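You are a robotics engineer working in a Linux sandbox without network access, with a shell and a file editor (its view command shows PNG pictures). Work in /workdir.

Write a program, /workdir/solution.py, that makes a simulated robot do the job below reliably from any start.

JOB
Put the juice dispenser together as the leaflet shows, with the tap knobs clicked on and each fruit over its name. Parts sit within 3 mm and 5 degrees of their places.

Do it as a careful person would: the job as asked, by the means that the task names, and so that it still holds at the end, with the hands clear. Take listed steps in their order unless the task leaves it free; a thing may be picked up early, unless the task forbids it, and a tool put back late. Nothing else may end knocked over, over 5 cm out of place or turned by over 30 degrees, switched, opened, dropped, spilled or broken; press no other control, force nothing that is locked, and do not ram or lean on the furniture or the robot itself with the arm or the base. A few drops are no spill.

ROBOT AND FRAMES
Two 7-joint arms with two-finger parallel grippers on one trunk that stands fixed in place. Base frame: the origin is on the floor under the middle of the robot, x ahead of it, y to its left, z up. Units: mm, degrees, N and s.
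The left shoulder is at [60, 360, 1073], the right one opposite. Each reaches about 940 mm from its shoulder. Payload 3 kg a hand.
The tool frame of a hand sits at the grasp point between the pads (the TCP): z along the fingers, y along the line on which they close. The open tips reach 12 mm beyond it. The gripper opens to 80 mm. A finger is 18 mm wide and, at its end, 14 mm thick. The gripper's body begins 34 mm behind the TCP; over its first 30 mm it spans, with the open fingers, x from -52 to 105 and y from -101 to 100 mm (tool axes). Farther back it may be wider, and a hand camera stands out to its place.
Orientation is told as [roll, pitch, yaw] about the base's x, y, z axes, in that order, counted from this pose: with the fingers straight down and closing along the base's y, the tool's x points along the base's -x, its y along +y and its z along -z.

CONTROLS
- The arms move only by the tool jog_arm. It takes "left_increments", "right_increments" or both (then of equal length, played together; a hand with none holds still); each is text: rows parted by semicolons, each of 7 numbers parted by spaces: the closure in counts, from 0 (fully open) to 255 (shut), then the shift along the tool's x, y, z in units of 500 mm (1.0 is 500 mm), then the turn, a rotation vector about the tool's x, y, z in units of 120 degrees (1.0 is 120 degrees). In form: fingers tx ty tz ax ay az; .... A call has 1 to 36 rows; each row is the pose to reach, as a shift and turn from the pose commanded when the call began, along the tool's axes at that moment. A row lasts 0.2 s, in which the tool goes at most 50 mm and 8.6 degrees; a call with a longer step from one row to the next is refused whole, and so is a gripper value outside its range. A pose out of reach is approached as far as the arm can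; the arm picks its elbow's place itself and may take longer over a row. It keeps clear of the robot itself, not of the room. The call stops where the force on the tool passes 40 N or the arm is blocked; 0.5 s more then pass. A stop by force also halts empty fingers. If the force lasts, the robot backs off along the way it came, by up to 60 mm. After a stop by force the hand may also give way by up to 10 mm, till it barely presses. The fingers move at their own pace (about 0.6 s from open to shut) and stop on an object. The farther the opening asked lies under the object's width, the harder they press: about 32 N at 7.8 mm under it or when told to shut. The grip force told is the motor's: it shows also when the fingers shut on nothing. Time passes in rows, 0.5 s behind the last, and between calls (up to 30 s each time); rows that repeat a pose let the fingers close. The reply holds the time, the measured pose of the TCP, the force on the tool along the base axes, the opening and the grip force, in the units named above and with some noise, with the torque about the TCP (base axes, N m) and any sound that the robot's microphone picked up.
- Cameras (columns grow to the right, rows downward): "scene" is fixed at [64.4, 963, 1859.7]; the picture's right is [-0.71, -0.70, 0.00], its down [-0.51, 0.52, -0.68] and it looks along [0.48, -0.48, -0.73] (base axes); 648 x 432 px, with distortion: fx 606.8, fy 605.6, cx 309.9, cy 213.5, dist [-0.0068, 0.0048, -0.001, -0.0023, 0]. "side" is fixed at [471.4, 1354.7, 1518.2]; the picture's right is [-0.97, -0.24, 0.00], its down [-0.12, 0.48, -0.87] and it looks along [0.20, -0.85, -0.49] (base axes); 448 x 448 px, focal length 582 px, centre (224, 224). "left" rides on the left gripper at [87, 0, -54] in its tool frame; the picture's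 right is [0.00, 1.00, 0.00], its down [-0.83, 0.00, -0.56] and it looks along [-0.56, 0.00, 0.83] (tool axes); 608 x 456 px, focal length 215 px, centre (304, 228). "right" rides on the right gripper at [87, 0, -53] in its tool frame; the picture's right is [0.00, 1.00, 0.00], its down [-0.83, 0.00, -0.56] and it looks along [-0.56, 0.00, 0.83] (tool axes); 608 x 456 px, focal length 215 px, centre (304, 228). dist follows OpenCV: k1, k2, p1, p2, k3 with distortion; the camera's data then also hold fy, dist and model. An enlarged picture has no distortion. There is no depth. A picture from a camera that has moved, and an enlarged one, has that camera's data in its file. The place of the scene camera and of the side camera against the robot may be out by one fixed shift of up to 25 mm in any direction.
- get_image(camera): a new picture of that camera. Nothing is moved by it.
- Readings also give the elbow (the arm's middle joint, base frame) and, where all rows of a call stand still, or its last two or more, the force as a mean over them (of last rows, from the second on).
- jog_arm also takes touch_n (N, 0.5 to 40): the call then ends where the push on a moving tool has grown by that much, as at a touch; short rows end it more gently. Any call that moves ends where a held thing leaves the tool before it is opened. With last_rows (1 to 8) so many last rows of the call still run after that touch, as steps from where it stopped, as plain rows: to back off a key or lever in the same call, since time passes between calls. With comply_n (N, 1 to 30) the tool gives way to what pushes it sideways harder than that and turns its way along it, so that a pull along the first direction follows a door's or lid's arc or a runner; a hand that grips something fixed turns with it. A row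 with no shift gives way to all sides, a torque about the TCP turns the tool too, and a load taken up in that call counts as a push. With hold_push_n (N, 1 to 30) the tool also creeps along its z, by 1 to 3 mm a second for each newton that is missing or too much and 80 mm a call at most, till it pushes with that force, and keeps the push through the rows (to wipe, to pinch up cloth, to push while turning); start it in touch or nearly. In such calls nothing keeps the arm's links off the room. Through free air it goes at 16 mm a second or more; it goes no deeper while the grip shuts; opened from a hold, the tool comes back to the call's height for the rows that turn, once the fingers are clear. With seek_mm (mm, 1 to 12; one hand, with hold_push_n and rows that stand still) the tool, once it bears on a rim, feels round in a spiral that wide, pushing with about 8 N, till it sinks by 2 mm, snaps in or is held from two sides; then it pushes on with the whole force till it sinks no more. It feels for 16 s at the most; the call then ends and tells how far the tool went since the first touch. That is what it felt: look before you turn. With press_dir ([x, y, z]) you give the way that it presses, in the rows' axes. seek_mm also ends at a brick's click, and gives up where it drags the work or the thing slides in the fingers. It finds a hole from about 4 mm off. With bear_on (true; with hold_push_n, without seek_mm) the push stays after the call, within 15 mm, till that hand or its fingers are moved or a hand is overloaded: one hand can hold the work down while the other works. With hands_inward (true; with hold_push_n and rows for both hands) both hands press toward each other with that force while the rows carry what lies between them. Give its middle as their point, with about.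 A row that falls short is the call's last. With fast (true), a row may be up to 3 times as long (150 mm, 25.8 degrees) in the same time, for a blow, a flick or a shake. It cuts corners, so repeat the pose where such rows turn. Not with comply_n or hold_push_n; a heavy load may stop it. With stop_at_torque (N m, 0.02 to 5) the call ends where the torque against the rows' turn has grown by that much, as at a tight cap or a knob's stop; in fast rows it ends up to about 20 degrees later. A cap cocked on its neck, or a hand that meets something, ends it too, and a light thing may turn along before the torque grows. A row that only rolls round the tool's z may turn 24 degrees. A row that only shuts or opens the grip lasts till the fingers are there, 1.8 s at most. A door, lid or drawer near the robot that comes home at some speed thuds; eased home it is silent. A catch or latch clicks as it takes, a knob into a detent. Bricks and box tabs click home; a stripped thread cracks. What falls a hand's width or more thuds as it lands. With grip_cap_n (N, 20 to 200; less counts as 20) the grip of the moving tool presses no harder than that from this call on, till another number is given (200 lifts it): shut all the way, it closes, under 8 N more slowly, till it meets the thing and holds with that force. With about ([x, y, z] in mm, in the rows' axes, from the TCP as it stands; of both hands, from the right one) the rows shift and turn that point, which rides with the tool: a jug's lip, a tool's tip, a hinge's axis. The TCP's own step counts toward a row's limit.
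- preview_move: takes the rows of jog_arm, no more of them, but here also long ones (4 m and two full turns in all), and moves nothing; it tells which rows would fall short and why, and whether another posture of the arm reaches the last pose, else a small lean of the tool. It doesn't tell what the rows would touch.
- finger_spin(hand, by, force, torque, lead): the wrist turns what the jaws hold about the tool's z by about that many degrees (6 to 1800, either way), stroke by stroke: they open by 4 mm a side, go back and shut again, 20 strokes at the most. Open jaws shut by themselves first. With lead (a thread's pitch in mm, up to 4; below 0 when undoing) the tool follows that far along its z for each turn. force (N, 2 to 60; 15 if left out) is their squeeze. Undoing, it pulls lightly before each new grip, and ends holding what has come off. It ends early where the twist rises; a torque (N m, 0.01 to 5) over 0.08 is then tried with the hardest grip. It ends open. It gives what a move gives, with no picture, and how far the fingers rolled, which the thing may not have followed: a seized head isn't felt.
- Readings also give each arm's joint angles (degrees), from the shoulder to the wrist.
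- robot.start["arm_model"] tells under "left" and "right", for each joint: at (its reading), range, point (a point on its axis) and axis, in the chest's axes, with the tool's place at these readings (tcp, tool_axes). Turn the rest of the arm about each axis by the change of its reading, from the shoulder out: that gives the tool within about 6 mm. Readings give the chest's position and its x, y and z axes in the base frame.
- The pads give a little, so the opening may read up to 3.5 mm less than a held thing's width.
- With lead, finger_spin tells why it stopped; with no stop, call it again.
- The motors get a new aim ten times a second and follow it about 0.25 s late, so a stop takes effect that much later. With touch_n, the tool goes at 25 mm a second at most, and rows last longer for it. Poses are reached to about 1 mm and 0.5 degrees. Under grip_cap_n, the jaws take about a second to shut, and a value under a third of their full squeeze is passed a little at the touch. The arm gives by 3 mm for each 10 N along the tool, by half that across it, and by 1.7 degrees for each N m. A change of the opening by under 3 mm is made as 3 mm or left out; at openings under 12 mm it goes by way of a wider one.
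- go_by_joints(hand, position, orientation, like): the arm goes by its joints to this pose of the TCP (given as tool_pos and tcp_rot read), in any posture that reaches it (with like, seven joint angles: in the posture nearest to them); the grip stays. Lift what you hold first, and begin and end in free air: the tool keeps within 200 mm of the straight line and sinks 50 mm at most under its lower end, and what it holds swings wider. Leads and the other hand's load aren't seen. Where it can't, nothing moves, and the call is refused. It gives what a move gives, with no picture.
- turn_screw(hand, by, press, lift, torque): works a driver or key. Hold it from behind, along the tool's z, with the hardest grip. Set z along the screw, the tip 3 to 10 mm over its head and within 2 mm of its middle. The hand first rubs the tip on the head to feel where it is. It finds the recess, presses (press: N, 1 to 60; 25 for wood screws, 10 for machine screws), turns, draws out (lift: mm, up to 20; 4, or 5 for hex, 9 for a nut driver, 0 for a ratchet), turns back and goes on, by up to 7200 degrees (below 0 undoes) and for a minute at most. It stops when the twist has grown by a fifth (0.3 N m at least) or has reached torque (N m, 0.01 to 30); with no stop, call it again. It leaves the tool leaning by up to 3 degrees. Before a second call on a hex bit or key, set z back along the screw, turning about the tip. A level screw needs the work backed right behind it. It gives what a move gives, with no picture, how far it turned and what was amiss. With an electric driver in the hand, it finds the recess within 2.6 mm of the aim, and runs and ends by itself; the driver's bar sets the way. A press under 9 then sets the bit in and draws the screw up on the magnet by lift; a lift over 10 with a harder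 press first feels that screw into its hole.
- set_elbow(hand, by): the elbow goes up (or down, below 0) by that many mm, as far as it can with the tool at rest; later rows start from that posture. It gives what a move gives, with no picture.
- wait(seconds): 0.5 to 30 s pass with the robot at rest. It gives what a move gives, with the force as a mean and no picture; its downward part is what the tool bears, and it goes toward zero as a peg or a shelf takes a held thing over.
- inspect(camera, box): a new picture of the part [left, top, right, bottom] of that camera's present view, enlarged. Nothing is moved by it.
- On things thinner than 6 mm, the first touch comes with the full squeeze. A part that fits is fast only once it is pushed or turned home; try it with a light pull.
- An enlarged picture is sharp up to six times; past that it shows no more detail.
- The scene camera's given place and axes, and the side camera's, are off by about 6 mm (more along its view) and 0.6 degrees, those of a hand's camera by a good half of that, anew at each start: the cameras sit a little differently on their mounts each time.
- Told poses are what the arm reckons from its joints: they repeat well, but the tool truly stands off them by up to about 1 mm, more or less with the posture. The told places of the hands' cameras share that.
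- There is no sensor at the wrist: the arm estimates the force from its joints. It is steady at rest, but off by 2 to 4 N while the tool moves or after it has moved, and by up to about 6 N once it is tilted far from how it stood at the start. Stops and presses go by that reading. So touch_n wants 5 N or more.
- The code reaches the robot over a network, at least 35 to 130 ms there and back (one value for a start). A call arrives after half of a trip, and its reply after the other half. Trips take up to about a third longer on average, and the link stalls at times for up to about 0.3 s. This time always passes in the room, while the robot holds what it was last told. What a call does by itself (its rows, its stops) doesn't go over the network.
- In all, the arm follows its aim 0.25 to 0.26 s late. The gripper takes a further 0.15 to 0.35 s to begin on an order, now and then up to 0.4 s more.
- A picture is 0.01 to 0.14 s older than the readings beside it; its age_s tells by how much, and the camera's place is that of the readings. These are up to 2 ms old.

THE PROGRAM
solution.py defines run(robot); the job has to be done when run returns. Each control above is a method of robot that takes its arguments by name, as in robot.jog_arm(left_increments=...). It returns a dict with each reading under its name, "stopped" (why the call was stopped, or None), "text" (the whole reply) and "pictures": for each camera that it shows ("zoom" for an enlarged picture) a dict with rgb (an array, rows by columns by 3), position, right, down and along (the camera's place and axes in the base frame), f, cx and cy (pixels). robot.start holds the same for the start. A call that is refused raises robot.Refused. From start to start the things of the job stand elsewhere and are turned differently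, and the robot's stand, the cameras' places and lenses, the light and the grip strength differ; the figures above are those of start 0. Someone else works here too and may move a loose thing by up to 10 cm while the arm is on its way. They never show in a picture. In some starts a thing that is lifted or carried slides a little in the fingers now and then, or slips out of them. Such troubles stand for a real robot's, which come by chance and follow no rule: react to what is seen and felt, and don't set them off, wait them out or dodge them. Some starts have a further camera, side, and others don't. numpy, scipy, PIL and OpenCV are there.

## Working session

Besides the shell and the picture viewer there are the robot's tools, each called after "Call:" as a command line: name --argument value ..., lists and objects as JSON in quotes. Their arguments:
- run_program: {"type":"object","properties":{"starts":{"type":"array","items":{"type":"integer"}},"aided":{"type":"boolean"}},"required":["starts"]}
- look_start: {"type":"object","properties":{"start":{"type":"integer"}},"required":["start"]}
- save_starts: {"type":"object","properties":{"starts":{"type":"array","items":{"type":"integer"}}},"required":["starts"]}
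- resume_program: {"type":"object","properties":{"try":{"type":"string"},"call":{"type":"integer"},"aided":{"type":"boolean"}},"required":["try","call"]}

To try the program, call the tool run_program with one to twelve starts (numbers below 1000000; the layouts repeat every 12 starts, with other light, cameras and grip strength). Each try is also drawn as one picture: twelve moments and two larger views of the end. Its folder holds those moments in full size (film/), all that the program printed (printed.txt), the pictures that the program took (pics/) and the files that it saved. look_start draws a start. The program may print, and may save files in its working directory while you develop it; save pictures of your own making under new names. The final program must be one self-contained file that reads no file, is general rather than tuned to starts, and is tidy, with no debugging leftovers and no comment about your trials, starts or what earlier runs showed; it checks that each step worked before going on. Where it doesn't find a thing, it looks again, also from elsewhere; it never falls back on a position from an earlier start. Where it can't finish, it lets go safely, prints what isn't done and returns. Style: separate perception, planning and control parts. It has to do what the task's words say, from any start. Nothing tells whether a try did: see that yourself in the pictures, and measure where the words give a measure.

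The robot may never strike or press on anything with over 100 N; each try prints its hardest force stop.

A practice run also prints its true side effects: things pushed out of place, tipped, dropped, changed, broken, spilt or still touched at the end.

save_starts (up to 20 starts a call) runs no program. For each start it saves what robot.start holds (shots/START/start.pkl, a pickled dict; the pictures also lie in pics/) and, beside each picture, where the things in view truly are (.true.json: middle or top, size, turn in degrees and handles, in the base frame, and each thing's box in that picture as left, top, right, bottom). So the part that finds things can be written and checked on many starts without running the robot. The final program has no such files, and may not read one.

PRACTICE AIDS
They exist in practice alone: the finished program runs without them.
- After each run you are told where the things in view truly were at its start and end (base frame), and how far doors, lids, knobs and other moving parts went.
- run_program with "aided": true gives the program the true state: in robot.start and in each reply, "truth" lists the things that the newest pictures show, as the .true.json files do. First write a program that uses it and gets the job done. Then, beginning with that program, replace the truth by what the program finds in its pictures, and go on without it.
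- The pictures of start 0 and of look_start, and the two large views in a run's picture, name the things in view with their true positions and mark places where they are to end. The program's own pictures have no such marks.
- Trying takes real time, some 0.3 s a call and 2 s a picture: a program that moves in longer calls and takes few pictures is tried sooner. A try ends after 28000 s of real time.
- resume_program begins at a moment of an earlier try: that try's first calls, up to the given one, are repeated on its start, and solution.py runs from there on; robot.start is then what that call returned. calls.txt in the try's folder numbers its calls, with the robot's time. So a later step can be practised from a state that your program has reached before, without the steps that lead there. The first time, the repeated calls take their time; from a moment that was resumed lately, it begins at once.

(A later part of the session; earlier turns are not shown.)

```bash
cd /workdir && cat dev/src/70_job.py
```

```text
# ======================================================================================
# The job
# ======================================================================================


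class Job:
    """Works through the leaflet, one part and one hand at a time, and checks each step by feel and by sight."""

    ATTEMPTS = 14
    HIGH_HOVER, LOW_HOVER, SEAT_HOVER = 160.0, 17.0, 22.0
    SEATED, GENTLE_PUSH = 2.2, 9.0
    NUDGES = ((0, 0), (0, 0), (1, 0), (-1, 0), (0, 1), (0, -1), (2, 0), (-2, 0))

    def __init__(self, robot):
        self.troubles = Trouble, robot.Refused
        self.arms = {1: Arm(robot, "left", 1), -1: Arm(robot, "right", -1)}
        self.active = self.arms[1]
        self.scene = None
        self.steps = list(LEAFLET)
        self.tried, self.found_at, self.alarms = [], [], 0

    def run(self):
        mango_side = self.get_bearings()
        self.survey()
        while self.steps:
            kind, side = self.steps[0]
            self.do_step(kind, side * mango_side)
            self.steps.pop(0)
        self.review()

    def review(self):
        """Look at the finished dispenser from the front, in case a later step has disturbed an earlier one."""
        arm = self.use(self.active.side)
        arm.opening = FULL_OPENING
        self.travel(arm, lookout(to_world(self.scene.base, [-270, 0, 340]), 180 * arm.side, -20, arm.side))
        for kinds in ((GRID,), (KNOB,), (LID, *FRUITS)):
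            things = [thing for kind in kinds for thing in self.scene.of(kind)]
            view = arm.look(np.vstack([to_world(thing.pose, thing.kind.shape.corners(10)) for thing in things]))
            for thing in things:
                place = thing.middle
                shows = self.scene.track(view, thing, 5)
                if not shows or np.linalg.norm(np.cross(thing.middle - place, unit(place - view.eye))) > 5:
                    print(f"Not done: a {thing.kind.name} no longer shows in its place.")

    def finish(self):
        """Put down what is still held, where it was taken or else straight below, and take both hands clear."""
        with contextlib.suppress(*self.troubles):
            self.free_hand(self.active)
        if self.active.load:
            with contextlib.suppress(*self.troubles):
                self.active.lower(self.scene.table, 15)
                self.let_go(self.active, FULL_OPENING)
        for arm in self.arms.values():
            with contextlib.suppress(*self.troubles):
                self.park(arm)

    # Getting about

    def travel(self, arm, stance):
        """Bring a hand, with what it holds, over everything to a stance."""
        if self.scene is None:
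            return arm.follow([arm.stance, stance])
        arm.follow(Relief(self.scene).route(arm.stance, stance, arm.side, arm.load), 26 if arm.load else 45)

    def park(self, arm):
        stance = rest_stance(arm.stance, arm.side)
        if np.linalg.norm(arm.stance[:3] - stance[:3]) > 20:
            self.travel(arm, stance)
            log("  parked", arm.side, np.round(arm.joints))  # DEV
            arm.untwist()

    def use(self, side):
        """The arm of that side in a plain posture, with the other one out of its way."""
        self.park(self.arms[-side])
        self.active = self.arms[side]
        if self.active.contorted:
            self.park(self.active)
        return self.active

    # Looking round

    def get_bearings(self):
        """Find the base and calibrate both hands on it; give the side of the mango label."""
        guess, mango_side = self.look_for_base()
        bases = {side: self.sight_base(self.use(side), guess) for side in self.arms}
        self.scene = Scene(nudged(bases[1], difference(bases[-1], bases[1], bases[1]) / 2, bases[1]))
        for side, arm in self.arms.items():
            arm.correction = self.scene.base @ inverse(bases[side])
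            log("base", side, bases[side][:3, 3], round(azimuth(bases[side][:3, 0]), 2), arm.camera.grey)  # DEV
        return mango_side

    def look_for_base(self):
        for side, y in ((1, 170), (-1, -120), (1, 420), (-1, -380)):
            arm = self.use(side)
            self.travel(arm, lookout([450, y, 1080], 180 * side, -10, side))
            found = find_base(arm.look())
            if found:
                return found
        raise Trouble("the dispenser's base is nowhere to be seen")

    @staticmethod
    def sight_base(arm, guess):
        """Calibrate a hand's camera by looking at the base from three sides; give the base's pose."""
        side = arm.side
        outward = azimuth(to_world(guess, [0, 50 * side, 0]) - shoulder(side))
        lookouts = [([-325, 70 * side, 310], 180 * side, -10), ([-165, 210 * side, 370], outward + 100 * side, 5),
                    ([-55, 50 * side, 390], outward, 25)]
        for _ in lookouts:
            base_views, pad_views = [], []
            for eye, heading, lean in lookouts:
                stance = lookout(to_world(guess, eye), heading, lean, side)
                arm.follow([arm.stance, stance, stance])
                base_views.append(arm.look(to_world(guess, BASE.shape.skin(40))))
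                pad_views = pad_views or [arm.look(to_world(arm.pose, [[0, y, 0]])) for y in (46, -46)]
            base = calibrate(arm.camera, base_views, pad_views, guess)
            if base is not None:
                return base
            log("calibration failed")  # DEV
            lookouts = lookouts[1:] + lookouts[:1]
        raise Trouble(f"the {arm.name} camera does not show the base clearly")

    def spots(self, near):
        """The places on the table to look at, beginning near a point if one is given."""
        spots = [to_world(self.scene.base, [x, side * y, 0]) for ring in SURVEY_SPOTS for side in (-1, 1)
                 for x, y in ring]
        if near is None:
            return spots
        return [np.r_[near[:2], self.scene.table]] + sorted(spots, key=lambda spot: np.linalg.norm(spot - near))

    def overlook(self, spot, eye):
        """Bring the handier camera to a point over a spot and check what it shows; give the view, or None."""
        arm = self.use(1 if spot[1] > -60 * self.active.side else -1)
        arm.opening = FULL_OPENING
        eye = to_world(self.scene.base, np.minimum(to_local(self.scene.base, eye), [FARTHEST_LOOKOUT, np.inf, np.inf]))
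        stance = lookout(eye, azimuth(spot - shoulder(arm.side)), 34, arm.side)
        if self.scene.astray and arm.stance[2] < stance[2] - 20:
            arm.follow([drawn_in(raised(arm.stance, stance[2] - arm.stance[2]), arm.side, 700)])
        route = Relief(self.scene).route(arm.stance, stance, arm.side)[:-1]
        if not arm.can_follow(route):
            return None
        arm.follow(route + route[-1:], 45)
        view = arm.look(spot + lattice([-150, 150], [-210, 210], [0]))
        self.scene.refresh(view)
        log("overlook", np.round(spot), "missing", [kind.name for kind in self.scene.missing()])  # DEV
        return view

    def survey(self, near=None, height=350):
        """Look down on the table, place by place, until every part is accounted for."""
        for spot in self.spots(near):
            if self.scene.missing():
                self.overlook(spot, spot + height * UP)

    def recover(self, kind, near):
        """Find an astray part, however it lies: what is suspected from one viewpoint is checked from the next."""
        scene = self.scene
        sketches, box = Sketches(kind), lattice(*[[-1, 1]] * 3) * (15 + kind.shape.span / 2)
        suspects, finds, demand = [], [], scene.FOUND.get(kind, 0.62) + 0.1
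        for spot, eye in [(spot, eye) for spot in self.spots(near) for eye in viewpoints(scene.base, spot)]:
            view = self.overlook(spot, eye)
            if view is None:
                continue
            standing = scene.search(view, kind, scene.seeds(view, kind) if kind is BOWL else scene.holes(kind))
            if standing:
                return scene.regain(standing)
            for point, first in suspects:
                merit, pose = scene.find_fallen([first, self.active.look(point + box)], sketches, point)
                if merit:
                    doubts = sum(np.linalg.norm(pose[:3, 3] - place) < 8 for place in self.found_at)
                    finds.append((merit - 0.1 * doubts, pose))
            merit, pose = max(finds, key=lambda find: find[0], default=(0, None))
            if merit > demand:
                log("  found", kind.name, round(merit, 2), np.round(to_world(pose, kind.shape.middle)), round(tilt(pose)), truth_error(kind, pose))  # DEV
                self.found_at.append(pose[:3, 3])
                return scene.regain(Thing(kind, pose, fallen=True))
            demand = max(demand - 0.025, 0.3)
            surface = Relief(scene, scene.unseen).surface(spot, 1.3 * sketches.cell, kind.shape.span / 2)
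            points = sketches.suspects(view, surface, scene.things, 4)
            suspects = [(point, self.active.look(point + box)) for point in points]
        raise Stuck(f"the {kind.name} is nowhere to be seen")

    def take_stock(self, trouble):
        """Free the hand after any trouble, and find whatever is not accounted for."""
        site = np.r_[self.active.stance[:2], self.scene.table]
        if trouble:
            self.free_hand(self.active)
        near = self.active.stance[:3]
        if trouble is Knock:
            self.overlook(site, site + SEARCH_HEIGHT * UP)
        for kind in list(self.scene.astray):
            self.recover(kind, near)
        self.survey(near)

    # One step of the leaflet

    def do_step(self, kind, station):
        """Work at a step until it is done, taking stock after every move that leaves it undone."""
        self.tried, self.found_at, self.alarms, outcomes = [], [], 0, []
        while len(outcomes) < self.ATTEMPTS and outcomes.count(Knock) < 3:
            try:
                if outcomes:
                    self.take_stock(outcomes[-1])
                log("=====", kind.name, station)  # DEV
                if self.advance(kind, station):
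                    return
                outcomes.append(None)
            except self.troubles as trouble:
                print(f"{kind.name}: {trouble}")
                log("TROUBLE", trouble)  # DEV
                outcomes.append(type(trouble))
        raise Stuck(f"the {kind.name} would not go into its place")

    def advance(self, kind, station):
        """Bring a part one move nearer to its seat; True once it is both felt and seen to be there."""
        seat = self.scene.seat(kind, station)
        things = self.at_hand(kind)
        for thing in things:
            offset = to_local(seat, thing.pose[:3, 3])
            if kind.tight and np.hypot(*offset[:2]) < 6 and abs(offset[2]) < kind.entry + 4 and tilt(thing.pose) < 10:
                return self.push_on(thing, seat)
        thing, move = self.choose(sorted(things, key=lambda thing: -station * thing.pose[1, 3]), seat)
        arm = self.fetch(thing, move)
        if move.goal.onward:
            self.set_down(arm, move.goal)
            return False
        return self.insert(arm, move.goal, seat)

    def at_hand(self, kind):
        """The loose parts of a kind; if none is known, look for one more closely, and then for a toppled one."""
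        if not self.scene.loose(kind):
            self.survey(height=270)
        if not self.scene.loose(kind):
            self.scene.astray.append(kind)
            self.recover(kind, None)
        return self.scene.loose(kind)

    # Taking a part

    def choose(self, things, seat):
        """The first of these parts that a hand can take toward the seat, else one that is in the way; and its move."""
        for thing in things:
            planner = Planner(self.scene, thing.kind, without=[thing])
            move = self.feasible(planner, planner.plan(thing.pose, shifted(seat, thing.kind.halt * UP)))
            if move:
                return thing, move
        for thing in hindrances(self.scene, things[0]):
            planner = Planner(self.scene, thing.kind, without=[thing])
            move = self.feasible(planner, planner.removals(thing.pose, planner.picks(thing.pose)))
            if move:
                log("  clearing", thing.kind.name)  # DEV
                return thing, move
        raise Stuck(f"no hand can take the {things[0].kind.name} to its place")

    def feasible(self, planner, moves):
        """The best of these moves that an arm can follow, or None; what has been tried in vain ranks lower."""
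        refused = []
        for move in sorted(moves, key=lambda move: move.cost + 3 * sum(map(move.is_like, self.tried))):
            if len(refused) > 40 or sum(map(move.is_like, refused)) > 2:
                continue
            arm, pick, place = self.use(move.side), move.pick.stance, move.place.stance
            load = Load(planner.kind, move.hold, move.grip, pick)
            log("move", move.side, np.round(pick[:5]), np.round(place[3:5]), round(move.cost, 1), round(move.goal.onward, 1), "rough" if move.hold.rough else planner.kind.holds.index(move.hold), move.pick.opening)  # DEV
            if arm.can_follow(planner.relief.route(arm.stance, self.high_over(pick), arm.side), [pick],
                              planner.relief.route(pick, place, arm.side, load)):
                return move
            refused.append(move)
        return None

    def high_over(self, stance):
        return raised(stance, max(self.scene.table + self.HIGH_HOVER - stance[2], 70))

    def fetch(self, thing, move):
        """Take up a loose part, looking again from high and from low above it; give the arm that holds it."""
        arm, kind, pick = self.arms[move.side], thing.kind, move.pick.stance
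        arm.opening = move.pick.opening
        thing.pose = tool_pose(pick) @ move.grip
        self.tried.append(move)
        self.travel(arm, self.high_over(pick))
        if self.alarms < 3 and self.scene.refresh(arm.look(thing.middle + square(130)), search=False):
            self.alarms += 1
            raise Trouble("things have been moved")
        clear = kind.shape.heights(thing.pose).max() + 20 - pick[2]
        arm.go(raised(pick, clear + self.LOW_HOVER))
        pick = self.take_aim(arm, thing, move)
        aside = np.r_[sidestep(thing.pose, move.hold), 0, 0, 0]
        arm.go(raised(pick + aside, clear))
        if arm.lower(pick[2]) > 2.5 or (aside.any() and not arm.feel_along([tool_pose(pick)])):
            raise Trouble("the fingers met something on their way")
        self.grip(arm, thing, move.hold, lightly=kind.soft and move.hold.width > kind.shape.span / 2)
        lifted = raised(arm.stance, 42 if kind.stand and not thing.fallen else 20)
        arm.follow([lifted, lifted + np.r_[way_out(self.scene, thing), 0, 0, 0]], 11)
        return arm

    def take_aim(self, arm, thing, move):
        """The stance at which to close the jaws on a part, after a close look at it."""
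        if not self.scene.track(arm.look(to_world(thing.pose, thing.kind.shape.corners(12))), thing, 6):
            self.scene.forget(thing)
            raise Trouble("it is no longer where it was")
        log("  track", brief(thing.pose, tool_pose(move.pick.stance) @ move.grip), truth_error(thing.kind, thing.pose))  # DEV
        tool = thing.pose @ inverse(move.grip)
        stance = stance_of(tool, arm.side)
        change = np.abs(stance - move.pick.stance).max()
        if change > 6:
            access = Planner(self.scene, thing.kind, without=[thing]).access(tool, arm.side, move.hold)
            if change > 16 or access.cost > move.pick.cost + 3:
                raise Trouble("it lies otherwise than it seemed to")
        return stance

    def grip(self, arm, thing, hold, lightly=False):
        """Close the jaws on a part; from then on it may turn up anywhere."""
        self.scene.take(thing)
        arm.set_jaws(hold.width - 16 if lightly else 0)
        log("  grip", arm.width, np.round(arm.joints))  # DEV
        if not lightly and not hold.fits(arm.width):
            raise Trouble("the fingers did not close on it")
        arm.load = Load(thing.kind, hold, centred(inverse(arm.pose) @ thing.pose, hold), arm.stance)

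    # Putting a part down

    def placing(self, arm, goal):
        load = arm.load
        place = handiest(Planner(self.scene, load.kind).places(arm.side, load.hold, load.grip, goal), arm.stance)
        if place is None:
            raise Trouble("it sits too badly in the fingers")
        return place

    def bring_near(self, arm, goal, offset):
        """Carry the held part to an offset from a goal and measure how it sits in the fingers; give the access."""
        load, place = arm.load, self.placing(arm, goal)
        for measured in (False, True, True):
            if np.abs(place.stance + offset - arm.stance).max() > 10:
                self.travel(arm, place.stance + offset)
            elif measured:
                break
            grip = find_in_hand(arm.look(to_world(arm.load_pose, load.kind.shape.corners(8))), load, arm.width)
            if grip is None and load.hold.rough:
                break
            if grip is None:
                raise Trouble("it does not show between the fingers")
            log("  in hand", brief(grip, load.grip), truth_error(load.kind, arm.pose @ grip))  # DEV
            load.grip = grip
            place = self.placing(arm, goal)
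        return place

    def set_down(self, arm, goal):
        """Leave the held part at a stopover, to take it anew."""
        place = self.bring_near(arm, goal, raised(np.zeros(6), 30))
        arm.go(raised(place.stance, 12))
        arm.lower(place.stance[2] - 1.5, 2)
        self.let_go(arm, place.opening)

    def insert(self, arm, goal, seat):
        """Line the held part up with its seat by sight, push it in and let go; True if it is home."""
        kind = arm.load.kind
        above = kind.entry - kind.halt
        hover = np.r_[self.SEAT_HOVER * (UP - seat[:3, 0] * (kind in AT_WALL)) + above * UP, 0, 0, 0]
        for nudge in self.NUDGES:
            place, offset = self.bring_near(arm, goal, hover), np.zeros(3)
            if kind in CARRIERS:
                view = arm.look(seat[:3, 3] + square(80))
                offset = self.scene.carrier_offset(view, kind, seat, (kind.shape, arm.load_pose))
            aim = offset + kind.lead * turn("z", place.stance[3]) @ [*nudge, 0]
            log("  drift", brief(shifted(seat, aim), seat))  # DEV
            stance = place.stance + [*aim, 0, 0, 0]
            arm.go(raised(stance, above + 4), 12)
            log("  above", np.round(arm.joints), truth_error(kind, shifted(seat, (kind.entry + 4) * UP)))  # DEV
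            home = self.push_in(arm, shifted(seat, aim), stance)
            if home and kind in WITH_PLAY:
                self.centre(arm, raised(place.stance, 0.7), seat)
            if home or (kind.tight and arm.load_pose[2, 3] - seat[2, 3] < kind.entry - 6):
                self.let_go(arm, place.opening)
                return self.verify(arm, kind, seat, shifted(seat, offset), home and not kind.halt)
            arm.follow([raised(arm.stance, 8), raised(stance, above + 12), stance + hover], 8)
        raise Trouble("it does not go in")

    @staticmethod
    def centre(arm, stance, seat):
        """Bring a part to the middle of its play; a grid takes its pan there by a stroke either way."""
        if arm.load.kind is GRID:
            arm.feel_along([shifted(tool_pose(stance), stroke * seat[:3, 0]) for stroke in (1.3, -1.3)])
        arm.feel_along([tool_pose(stance)])

    def push_in(self, arm, seat, stance):
        kind, at_rest = arm.load.kind, arm.force[2]
        if kind is GRID and not arm.feel_along(corner_first(tool_pose(stance), kind, seat)):
            return False
        if not kind.soft:
            arm.lower(stance[2], 3)
        return self.push_home(arm, stance[2], at_rest, beyond=0 if kind.halt else 5)

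    def push_home(self, arm, level, at_rest, beyond=5):
        """Press the held part onto its seat, harder only once it has entered its fit; True if it is felt there."""
        kind = arm.load.kind
        for force in (self.GENTLE_PUSH, kind.press, min(1.5 * kind.press, 34)) if kind.tight else (kind.press,):
            snapped = arm.press(level, beyond, force, at_rest)
            gap = arm.pose[2, 3] - level
            if kind is KNOB:
                home = snapped or (force > kind.press and gap < 1.2)
            else:
                home = force >= kind.press and -4 < gap < min(self.SEATED, kind.entry / 4)
            log("  gap", round(gap, 1), snapped)  # DEV
            if home or gap > kind.tight:
                break
        arm.relax()
        return home

    def push_on(self, thing, seat):
        """Take a new grip on a part that stands in its fit, and push it on; True if it is then home."""
        kind, hold, gap = thing.kind, thing.kind.holds[0], thing.pose[2, 3] - seat[2, 3]
        shown, planner = shifted(thing.pose, -gap * UP), Planner(self.scene, kind, without=[thing])
        for side in (self.active.side, -self.active.side):
            options = [planner.twisting(tool, side, hold, shown) for tool in grasps(kind, shown, hold)]
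            access = handiest(options, self.arms[side].stance)
            if access:
                break
        else:
            raise Stuck(f"there is no room to push the {kind.name} home")
        log("  regrip", np.round(access.stance), round(access.cost, 1), access.opening, round(gap, 1))  # DEV
        arm = self.use(side)
        arm.opening = access.opening
        self.travel(arm, raised(access.stance, gap + 36))
        arm.go(raised(access.stance, gap + 24))
        if arm.lower(access.stance[2] + gap) > 2.5:
            raise Trouble("the fingers met something on their way")
        at_rest = arm.force[2]
        self.grip(arm, thing, hold)
        home = self.push_home(arm, access.stance[2], at_rest)
        self.let_go(arm, access.opening)
        return self.verify(arm, kind, seat, shown, home)

    def verify(self, arm, kind, seat, shown, felt_home):
        """Note where a part stands on its seat, which this arm sees at the pose shown; True if it is home."""
        corners = to_world(seat, kind.shape.corners(15))
        gap = self.scene.gap(arm.look(np.vstack([corners, corners + kind.tight / 2 * UP])), kind, shown)
        log("  left d", gap, truth_error(kind, seat))  # DEV
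        if gap is None:
            raise Trouble("it does not show in its place")
        home = felt_home and gap < 3.5
        self.scene.regain(Thing(kind, seat if home else shifted(shown, gap * UP), fixed=home))
        return home

    @staticmethod
    def let_go(arm, opening):
        arm.set_jaws(opening)
        arm.load = None
        arm.follow([raised(arm.stance, 15), raised(arm.stance, 55)], 16)

    def free_hand(self, arm):
        """Put a held part back where it was taken, and rise clear of whatever is near the fingers."""
        if arm.load:
            origin = arm.load.origin
            self.travel(arm, raised(origin, 45))
            arm.go(raised(origin, 40))
            arm.lower(origin[2] - 1)
        elif self.scene is None or Relief(self.scene).depth(to_world(arm.pose, hand_points(20)), 24) < -60:
            return
        self.let_go(arm, min(max(arm.width + 12, arm.opening), FULL_OPENING))


def run(robot):
    robot = Recorder(robot)  # DEV
    job = Job(robot)
    robot.job = job  # DEV
    try:
        job.run()
    except (Stuck, *job.troubles) as trouble:
        print(f"Stopped: {trouble}.")
        print("Not done:", ", ".join(kind.name for kind, _ in job.steps) or "the last look at the dispenser")
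    finally:
        job.finish()
```

```bash
cd /workdir && sed -n 380,584p runs/035_start80/calls.txt | awk '{printf "%s %s %s | ", $1,$2,$4; if (NF>4) {for(i=5;i<=NF;i++) printf "%s ", $i}; if (NR%5==0) printf "\n"}'; ls runs/035_start80/pics | grep png | tr '\n' ' ' | cut -c1-4000; cat dev/res.py; cat dev/src/90_dev.py
```

```text
380 673.2 jog_arm | 381 674.6 jog_arm | 382 676.0 jog_arm | 383 676.1 inspect | 384 682.8 jog_arm | 
385 684.6 jog_arm | 386 684.8 preview_move | 387 687.5 jog_arm | 388 687.7 inspect | 389 689.2 jog_arm | 
390 690.2 jog_arm | 391 691.3 jog_arm | 392 691.4 inspect | 393 692.6 jog_arm | 394 693.6 jog_arm | 
395 694.6 jog_arm | 396 696.8 jog_arm | 397 698.4 jog_arm | 398 699.6 jog_arm | 399 705.2 jog_arm | 
400 707.0 jog_arm | 401 707.1 inspect | 402 709.0 jog_arm | 403 710.0 jog_arm | 404 711.2 jog_arm | 
405 713.6 jog_arm | 406 715.2 jog_arm | 407 716.4 jog_arm | 408 718.0 jog_arm | 409 719.4 jog_arm | 
410 719.6 inspect | 411 726.4 jog_arm | 412 726.6 preview_move | 413 730.9 jog_arm | 414 731.0 inspect | 
415 732.5 jog_arm | 416 733.5 jog_arm | 417 734.5 jog_arm | 418 734.6 inspect | 419 736.0 jog_arm | 
420 737.0 jog_arm | 421 738.0 jog_arm | 422 740.0 jog_arm | 423 741.7 jog_arm | 424 742.9 jog_arm | 
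425 748.7 jog_arm | 426 750.5 jog_arm | 427 750.6 inspect | 428 752.6 jog_arm | 429 755.0 jog_arm | 
430 756.6 jog_arm | 431 757.8 jog_arm | 432 759.4 jog_arm | 433 760.8 jog_arm | 434 760.9 inspect | 
435 768.5 jog_arm | 436 771.2 jog_arm | 437 771.4 preview_move | 438 774.9 jog_arm | 439 775.0 inspect | 
440 776.7 jog_arm | 441 777.7 jog_arm | 442 778.7 jog_arm | 443 778.8 inspect | 444 779.9 jog_arm | 
445 780.9 jog_arm | 446 781.9 jog_arm | 447 784.1 jog_arm | 448 785.8 jog_arm | 449 787.4 jog_arm | 
450 791.8 jog_arm | 451 791.9 inspect | 452 792.7 inspect | 453 794.0 jog_arm | 454 795.0 jog_arm | 
455 796.5 jog_arm | 456 799.8 jog_arm | 457 803.0 jog_arm | 458 806.2 jog_arm | 459 809.4 jog_arm | 
460 812.6 jog_arm | 461 815.8 jog_arm | 462 819.0 jog_arm | 463 822.2 jog_arm | 464 825.4 jog_arm | 
465 828.6 jog_arm | 466 831.9 jog_arm | 467 835.1 jog_arm | 468 838.3 jog_arm | 469 839.9 jog_arm | 
470 841.1 jog_arm | 471 842.7 jog_arm | 472 844.1 jog_arm | 473 844.2 inspect | 474 852.3 jog_arm | 
475 852.5 preview_move | 476 857.6 jog_arm | 477 857.7 inspect | 478 859.4 jog_arm | 479 860.5 jog_arm | 
480 861.5 jog_arm | 481 861.6 inspect | 482 862.8 jog_arm | 483 863.8 jog_arm | 484 864.8 jog_arm | 
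485 867.0 jog_arm | 486 868.6 jog_arm | 487 870.2 jog_arm | 488 874.6 jog_arm | 489 874.8 inspect | 
490 875.5 inspect | 491 876.8 jog_arm | 492 877.8 jog_arm | 493 878.8 jog_arm | 494 880.5 jog_arm | 
495 883.7 jog_arm | 496 887.0 jog_arm | 497 890.2 jog_arm | 498 893.4 jog_arm | 499 896.6 jog_arm | 
500 899.8 jog_arm | 501 903.0 jog_arm | 502 906.2 jog_arm | 503 909.5 jog_arm | 504 912.7 jog_arm | 
505 915.9 jog_arm | 506 917.5 jog_arm | 507 918.7 jog_arm | 508 920.1 jog_arm | 509 921.5 jog_arm | 
510 921.6 inspect | 511 929.3 jog_arm | 512 931.5 jog_arm | 513 931.7 preview_move | 514 936.1 jog_arm | 
515 936.3 inspect | 516 938.0 jog_arm | 517 939.0 jog_arm | 518 940.0 jog_arm | 519 940.1 inspect | 
520 942.0 jog_arm | 521 943.4 jog_arm | 522 943.6 preview_move | 523 948.6 jog_arm | 524 948.8 inspect | 
525 951.7 preview_move | 526 956.2 jog_arm | 527 956.4 inspect | 528 958.0 jog_arm | 529 958.4 preview_move | 
530 962.4 jog_arm | 531 962.5 inspect | 532 964.9 preview_move | 533 969.0 jog_arm | 534 969.1 inspect | 
535 970.8 jog_arm | 536 971.0 preview_move | 537 975.2 jog_arm | 538 975.4 inspect | 539 978.0 preview_move | 
540 982.7 jog_arm | 541 982.8 inspect | 542 984.6 jog_arm | 543 985.6 jog_arm | 544 985.8 inspect | 
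545 986.9 jog_arm | 546 987.9 jog_arm | 547 989.9 jog_arm | 548 991.5 jog_arm | 549 992.7 jog_arm | 
550 998.4 jog_arm | 551 999.2 jog_arm | 552 999.4 inspect | 553 1000.2 inspect | 554 1001.5 jog_arm | 
555 1002.5 jog_arm | 556 1003.6 jog_arm | 557 1005.6 jog_arm | 558 1007.2 jog_arm | 559 1008.8 jog_arm | 
560 1010.5 jog_arm | 561 1012.0 jog_arm | 562 1013.6 jog_arm | 563 1015.0 jog_arm | 564 1015.1 inspect | 
565 1023.5 jog_arm | 566 1025.5 go_by_joints | 567 1025.8 preview_move | 568 1031.3 jog_arm | 569 1032.5 jog_arm | 
570 1032.6 inspect | 571 1034.3 jog_arm | 572 1035.3 jog_arm | 573 1035.6 inspect | 574 1036.7 jog_arm | 
575 1038.9 jog_arm | 576 1040.5 jog_arm | 577 1041.8 jog_arm | 578 1045.6 jog_arm | 579 1045.7 inspect | 
580 1046.5 inspect | 581 1047.8 jog_arm | 582 1048.8 jog_arm | 583 1049.8 jog_arm | 584 1051.2 jog_arm | 
000_left.png 000_right.png 000_scene.png 000_side.png 003_left.png 006_zoom.png 007_zoom.png 008_zoom.png 010_zoom.png 013_zoom.png 017_zoom.png 018_zoom.png 019_zoom.png 022_zoom.png 024_zoom.png 028_zoom.png 032_zoom.png 037_zoom.png 041_zoom.png 047_zoom.png 052_zoom.png 062_zoom.png 074_zoom.png 082_zoom.png 084_zoom.png 093_zoom.png 105_zoom.png 111_zoom.png 115_zoom.png 124_zoom.png 125_zoom.png 139_zoom.png 144_zoom.png 148_zoom.png 155_zoom.png 156_zoom.png 170_zoom.png 177_zoom.png 179_zoom.png 189_zoom.png 191_zoom.png 209_zoom.png 231_zoom.png 237_zoom.png 242_zoom.png 251_zoom.png 276_zoom.png 301_zoom.png 307_zoom.png 311_zoom.png 319_zoom.png 339_zoom.png 343_zoom.png 345_zoom.png 355_zoom.png 376_zoom.png 381_zoom.png 385_zoom.png 392_zoom.png 402_zoom.png 408_zoom.png 412_zoom.png 420_zoom.png 428_zoom.png 434_zoom.png 438_zoom.png 447_zoom.png 457_zoom.png 461_zoom.png 465_zoom.png 474_zoom.png 482_zoom.png 487_zoom.png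 491_zoom.png 499_zoom.png 500_zoom.png 523_zoom.png 527_zoom.png 531_zoom.png 539_zoom.png 540_zoom.png 561_zoom.png 566_zoom.png 571_zoom.png 576_zoom.png 579_zoom.png 583_zoom.png 586_zoom.png 590_zoom.png 593_zoom.png 596_zoom.png 605_zoom.png 606_zoom.png 617_zoom.png 623_zoom.png 626_zoom.png 633_zoom.png 634_zoom.png 647_zoom.png 654_zoom.png 657_zoom.png 667_zoom.png 677_zoom.png 682_zoom.png 686_zoom.png 695_zoom.png 706_zoom.png 709_zoom.png 713_zoom.png 722_zoom.png 723_zoom.png 734_zoom.png 739_zoom.png 743_zoom.png 753_zoom.png 754_zoom.png 763_zoom.png 766_zoom.png 767_zoom.png 768_zoom.png 
# res.py RUN VIEW body.py : build a solution that restores the job's state at that view, then runs trial(job)
import sys,pickle,re,subprocess,numpy as np
run,iv,body=sys.argv[1],int(sys.argv[2]),sys.argv[3]
R=[]
with open(f'/workdir/runs/{run}/views.pkl','rb') as f:
    try:
        while 1: R.append(pickle.load(f))
    except Exception: pass
L=open(f'/workdir/runs/{run}/log.txt').read()
bases={int(m[1]):([float(x) for x in m[2].split()],float(m[3]),[float(x) for x in m[4].split()]) for m in re.finditer(r' base (-?1) \[(.*?)\] (\S+) \[(.*?)\]',L)}
mounts={s:next(d['mount'] for d in R[::-1] if np.allclose(d['grey'],b[2],atol=.02)).tolist() for s,b in bases.items()}
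d=R[iv]
st=dict(things=[(n,p.tolist(),f) for n,p,f in d['things']],bases=bases,mounts=mounts,held=d['held'] and (d['held'][0],d['held'][1].tolist()))
open('/tmp/res_.py','w').write(f'''
STATE = {st!r}
def run(robot):
    robot = Recorder(robot); job = Job(robot); robot.job = job
    KN = {{k.name: k for k in SEARCH_ORDER + [BASE]}}
    job.scene = Scene(np.array(STATE["things"][0][1]))
    job.scene.things = [Thing(KN[n], np.array(p), f) for n, p, f in STATE["things"]]
    for s, arm in job.arms.items():
        xyz, yaw, grey = STATE["bases"][s]
        arm.camera = Camera(np.array(STATE["mounts"][s]), np.array(grey)); arm.opening = arm.width
        arm.correction = job.scene.base @ inverse(make_pose(xyz, turn("z", yaw)))
    trial(job)
'''+open(body).read())
subprocess.run(['python3','/workdir/build.py','/tmp/res_.py'])
pics=[l.split()[0] for l in open(f'/workdir/runs/{run}/calls.txt') if 'inspect' in l or 'get_image' in l]
print('view',iv,'is call',pics[iv])
import pickle, time
np.set_printoptions(precision=2, suppress=True, linewidth=190)
REC = None


def log(*a):
    if REC:
        print(f"{REC.t:6.0f}", *a, file=REC.file)


def brief(pose, ref):
    d = difference(pose, ref, make_pose(ref[:3, 3]))
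    return "d" + str(np.round(d[:3], 1)) + " r" + str(np.round(np.degrees(d[3:]), 1))


def truth_error(kind, pose, fresh=None):
    """truth minus pose"""
    key = {"lime": "topper", "mango": "topper"}.get(kind.name, kind.name.split()[-1])
    pts = to_world(pose, kind.shape.skin(3.))
    mid = to_world(pose, kind.shape.middle)
    c = [t for t in (REC and REC.truth or []) if t["name"].endswith(key)]
    if not c:
        return ""
    t = min(c, key=lambda t: np.linalg.norm(np.array(t["centre"]) - mid))
    if np.linalg.norm(np.array(t["centre"])[:2] - mid[:2]) > 120 and key in ("topper", "piston"):
        return ""
    return f"| truth {np.round(np.r_[t['centre'][:2] - mid[:2], t['foot_top_z'][0] - pts[:, 2].min()], 1)} tilt {t['tilt']} yaw {t['yaw']}"


def note_view(view):
    if not REC:
        return
    j = REC.job
    d = dict(tool=view.tool, mount=view.camera.mount, grey=view.camera.grey, opening=view.opening, picture=REC.picture,
             things=[(t.kind.name, t.pose, t.fixed) for t in j.scene.things] if j.scene else [],
             held=next(((a.load.kind.name, a.load.grip) for a in j.arms.values() if a.load), None), truth=REC.truth)
    pickle.dump(d, REC.views)
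    REC.views.flush()
    log("  #", REC.count)
    REC.count += 1


class Recorder:
    def __init__(self, robot):
        global REC
        REC = self
        self.robot, self.start, self.Refused = robot, robot.start, robot.Refused
        self.file = open("log.txt", "w", buffering=1)
        self.views = open("views.pkl", "wb")
        self.t, self.count, self.truth = 0, 0, None

    def __getattr__(self, name):
        def call(**kw):
            r = getattr(self.robot, name)(**kw)
            self.t = r.get("time", self.t)
            self.truth = r.get("truth") or self.truth
            for k, p in (r.get("pictures") or {}).items():
                self.picture = dict(p, rgb=cv2.imencode(".png", p["rgb"])[1])
            if name == "jog_arm":
                extra = [l for l in r["text"].split("\n") if not l.startswith(("left_", "right_", "chest", "time", "stops so", "left joints", "right joints"))]
                if extra or r["stopped"]:
                    log("    !", str(r["stopped"])[:100], str(extra)[:200])
            if name == "preview_move" and "fall short" in r["text"]:
                log("    preview:", r["text"][:260].replace("\n", " "))
            return r
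        return call
```

```bash
cd /workdir && cat > solution.py <<'EOF'
def run(robot):
    print(robot.start["text"])
    print(robot.start["stopped"])
EOF
```

```text
(no output)
```

Call:
resume_program --try "035_start80" --call 528

```text
start 80: the program ran to its end; ended at 958 s after 0 calls; force stops 0; side effects: twin bowl mango is still touched; picture: runs/036_start80/film.png
truly, at the start (base frame, mm): drip pan middle [616.0, 305.0, 751.0], turned -106.0 degrees; drip grid middle [631.0, 385.0, 754.0], turned -92.0 degrees; bowl seal middle [599.0, 498.0, 746.0], turned -99.0 degrees; paddle bearing middle [613.0, 597.0, 748.0], turned -65.0 degrees; dispenser bowl middle [826.0, 340.0, 802.0], turned -90.0 degrees; stirring paddle middle [707.0, 508.0, 790.0], turned -84.0 degrees; bowl lid middle [906.0, 523.0, 756.0], turned -102.0 degrees; tap piston middle [713.0, 405.0, 769.0], turned -90.0 degrees; mango topper middle [757.0, -205.0, 787.0], turned -90.0 degrees; drip pan middle [632.0, -112.0, 751.0], turned -111.0 degrees; drip grid middle [613.0, -205.0, 754.0], turned -103.0 degrees; bowl seal middle [610.0, -296.0, 746.0], turned -100.0 degrees; paddle bearing middle [714.0, -408.0, 748.0], turned -124.0 degrees; dispenser bowl middle [826.0, -140.0, 802.0], turned -90.0 degrees; stirring paddle middle [717.0, -320.0, 790.0], turned -78.0 degrees; bowl lid middle [894.0, -303.0, 756.0], turned -75.0 degrees
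truly, at the end (base frame, mm): drip pan middle [660.0, 171.0, 757.0], turned -90.0 degrees; drip grid middle [660.0, 172.0, 764.0], turned -90.0 degrees; bowl seal middle [775.0, 172.0, 876.0], turned -132.0 degrees; paddle bearing middle [775.0, 172.0, 928.0], turned -73.0 degrees; dispenser bowl middle [752.0, 171.0, 932.0], turned -90.0 degrees; stirring paddle middle [776.0, 172.0, 939.0], turned -90.0 degrees; bowl lid middle [906.0, 523.0, 756.0], turned -102.0 degrees; tap piston middle [681.0, 171.0, 909.0], turned -91.0 degrees; mango topper middle [757.0, -205.0, 787.0], turned -90.0 degrees; drip pan middle [660.0, 28.0, 757.0], turned -90.0 degrees; drip grid middle [661.0, 28.0, 764.0], turned -90.0 degrees; bowl seal middle [775.0, 27.0, 876.0], turned -83.0 degrees; paddle bearing middle [775.0, 28.0, 928.0], turned -122.0 degrees; dispenser bowl middle [751.0, 28.0, 932.0], turned -90.0 degrees; stirring paddle middle [775.0, 28.0, 939.0], turned -90.0 degrees; bowl lid middle [894.0, -303.0, 756.0], turned -75.0 degrees
time: 958.0
left_tool_pos: [782.2, 349.4, 843.9]
left_tcp_rot: [-0.1, 11.9, -90.2]
left_ft_force: [0.5, 0.7, -1.1]
left_torque: [-0.22, -0.06, -0.14]
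left_width: 41.9
left_grasp_force: 0.0
left_joint angles: [23.0, 50.4, -26.0, 82.3, 10.0, 52.0, -90.9]
left_elbow: [342.0, 279.9, 1217.2]
right_tool_pos: [651.2, -634.4, 1081.1]
right_tcp_rot: [0.0, 0.0, 135.2]
right_ft_force: [-0.4, 0.3, 0.6]
right_torque: [-0.2, -0.18, -0.22]
right_width: 35.8
right_grasp_force: 0.0
right_joint angles: [-11.4, 18.5, -15.7, 93.0, 5.2, 69.2, -163.3]
right_elbow: [228.1, -416.3, 1347.1]
left joints allow a turn about the tool's z of: [130.0, -230.0]
the left forearm leant on something, up to 18 N
chest position: [-0.1, 0.0, 1073.2]
chest axes: [[1.0, 0.0, 0.0002], [0.0, 1.0, 0.0], [-0.0002, 0.0, 1.0]]
stops so far: 1
stopped in row 4 (left hand): the arm was blocked; the commanded pose is now the measured one
stopped in row 4 (left hand): the arm was blocked; the commanded pose is now the measured one
```

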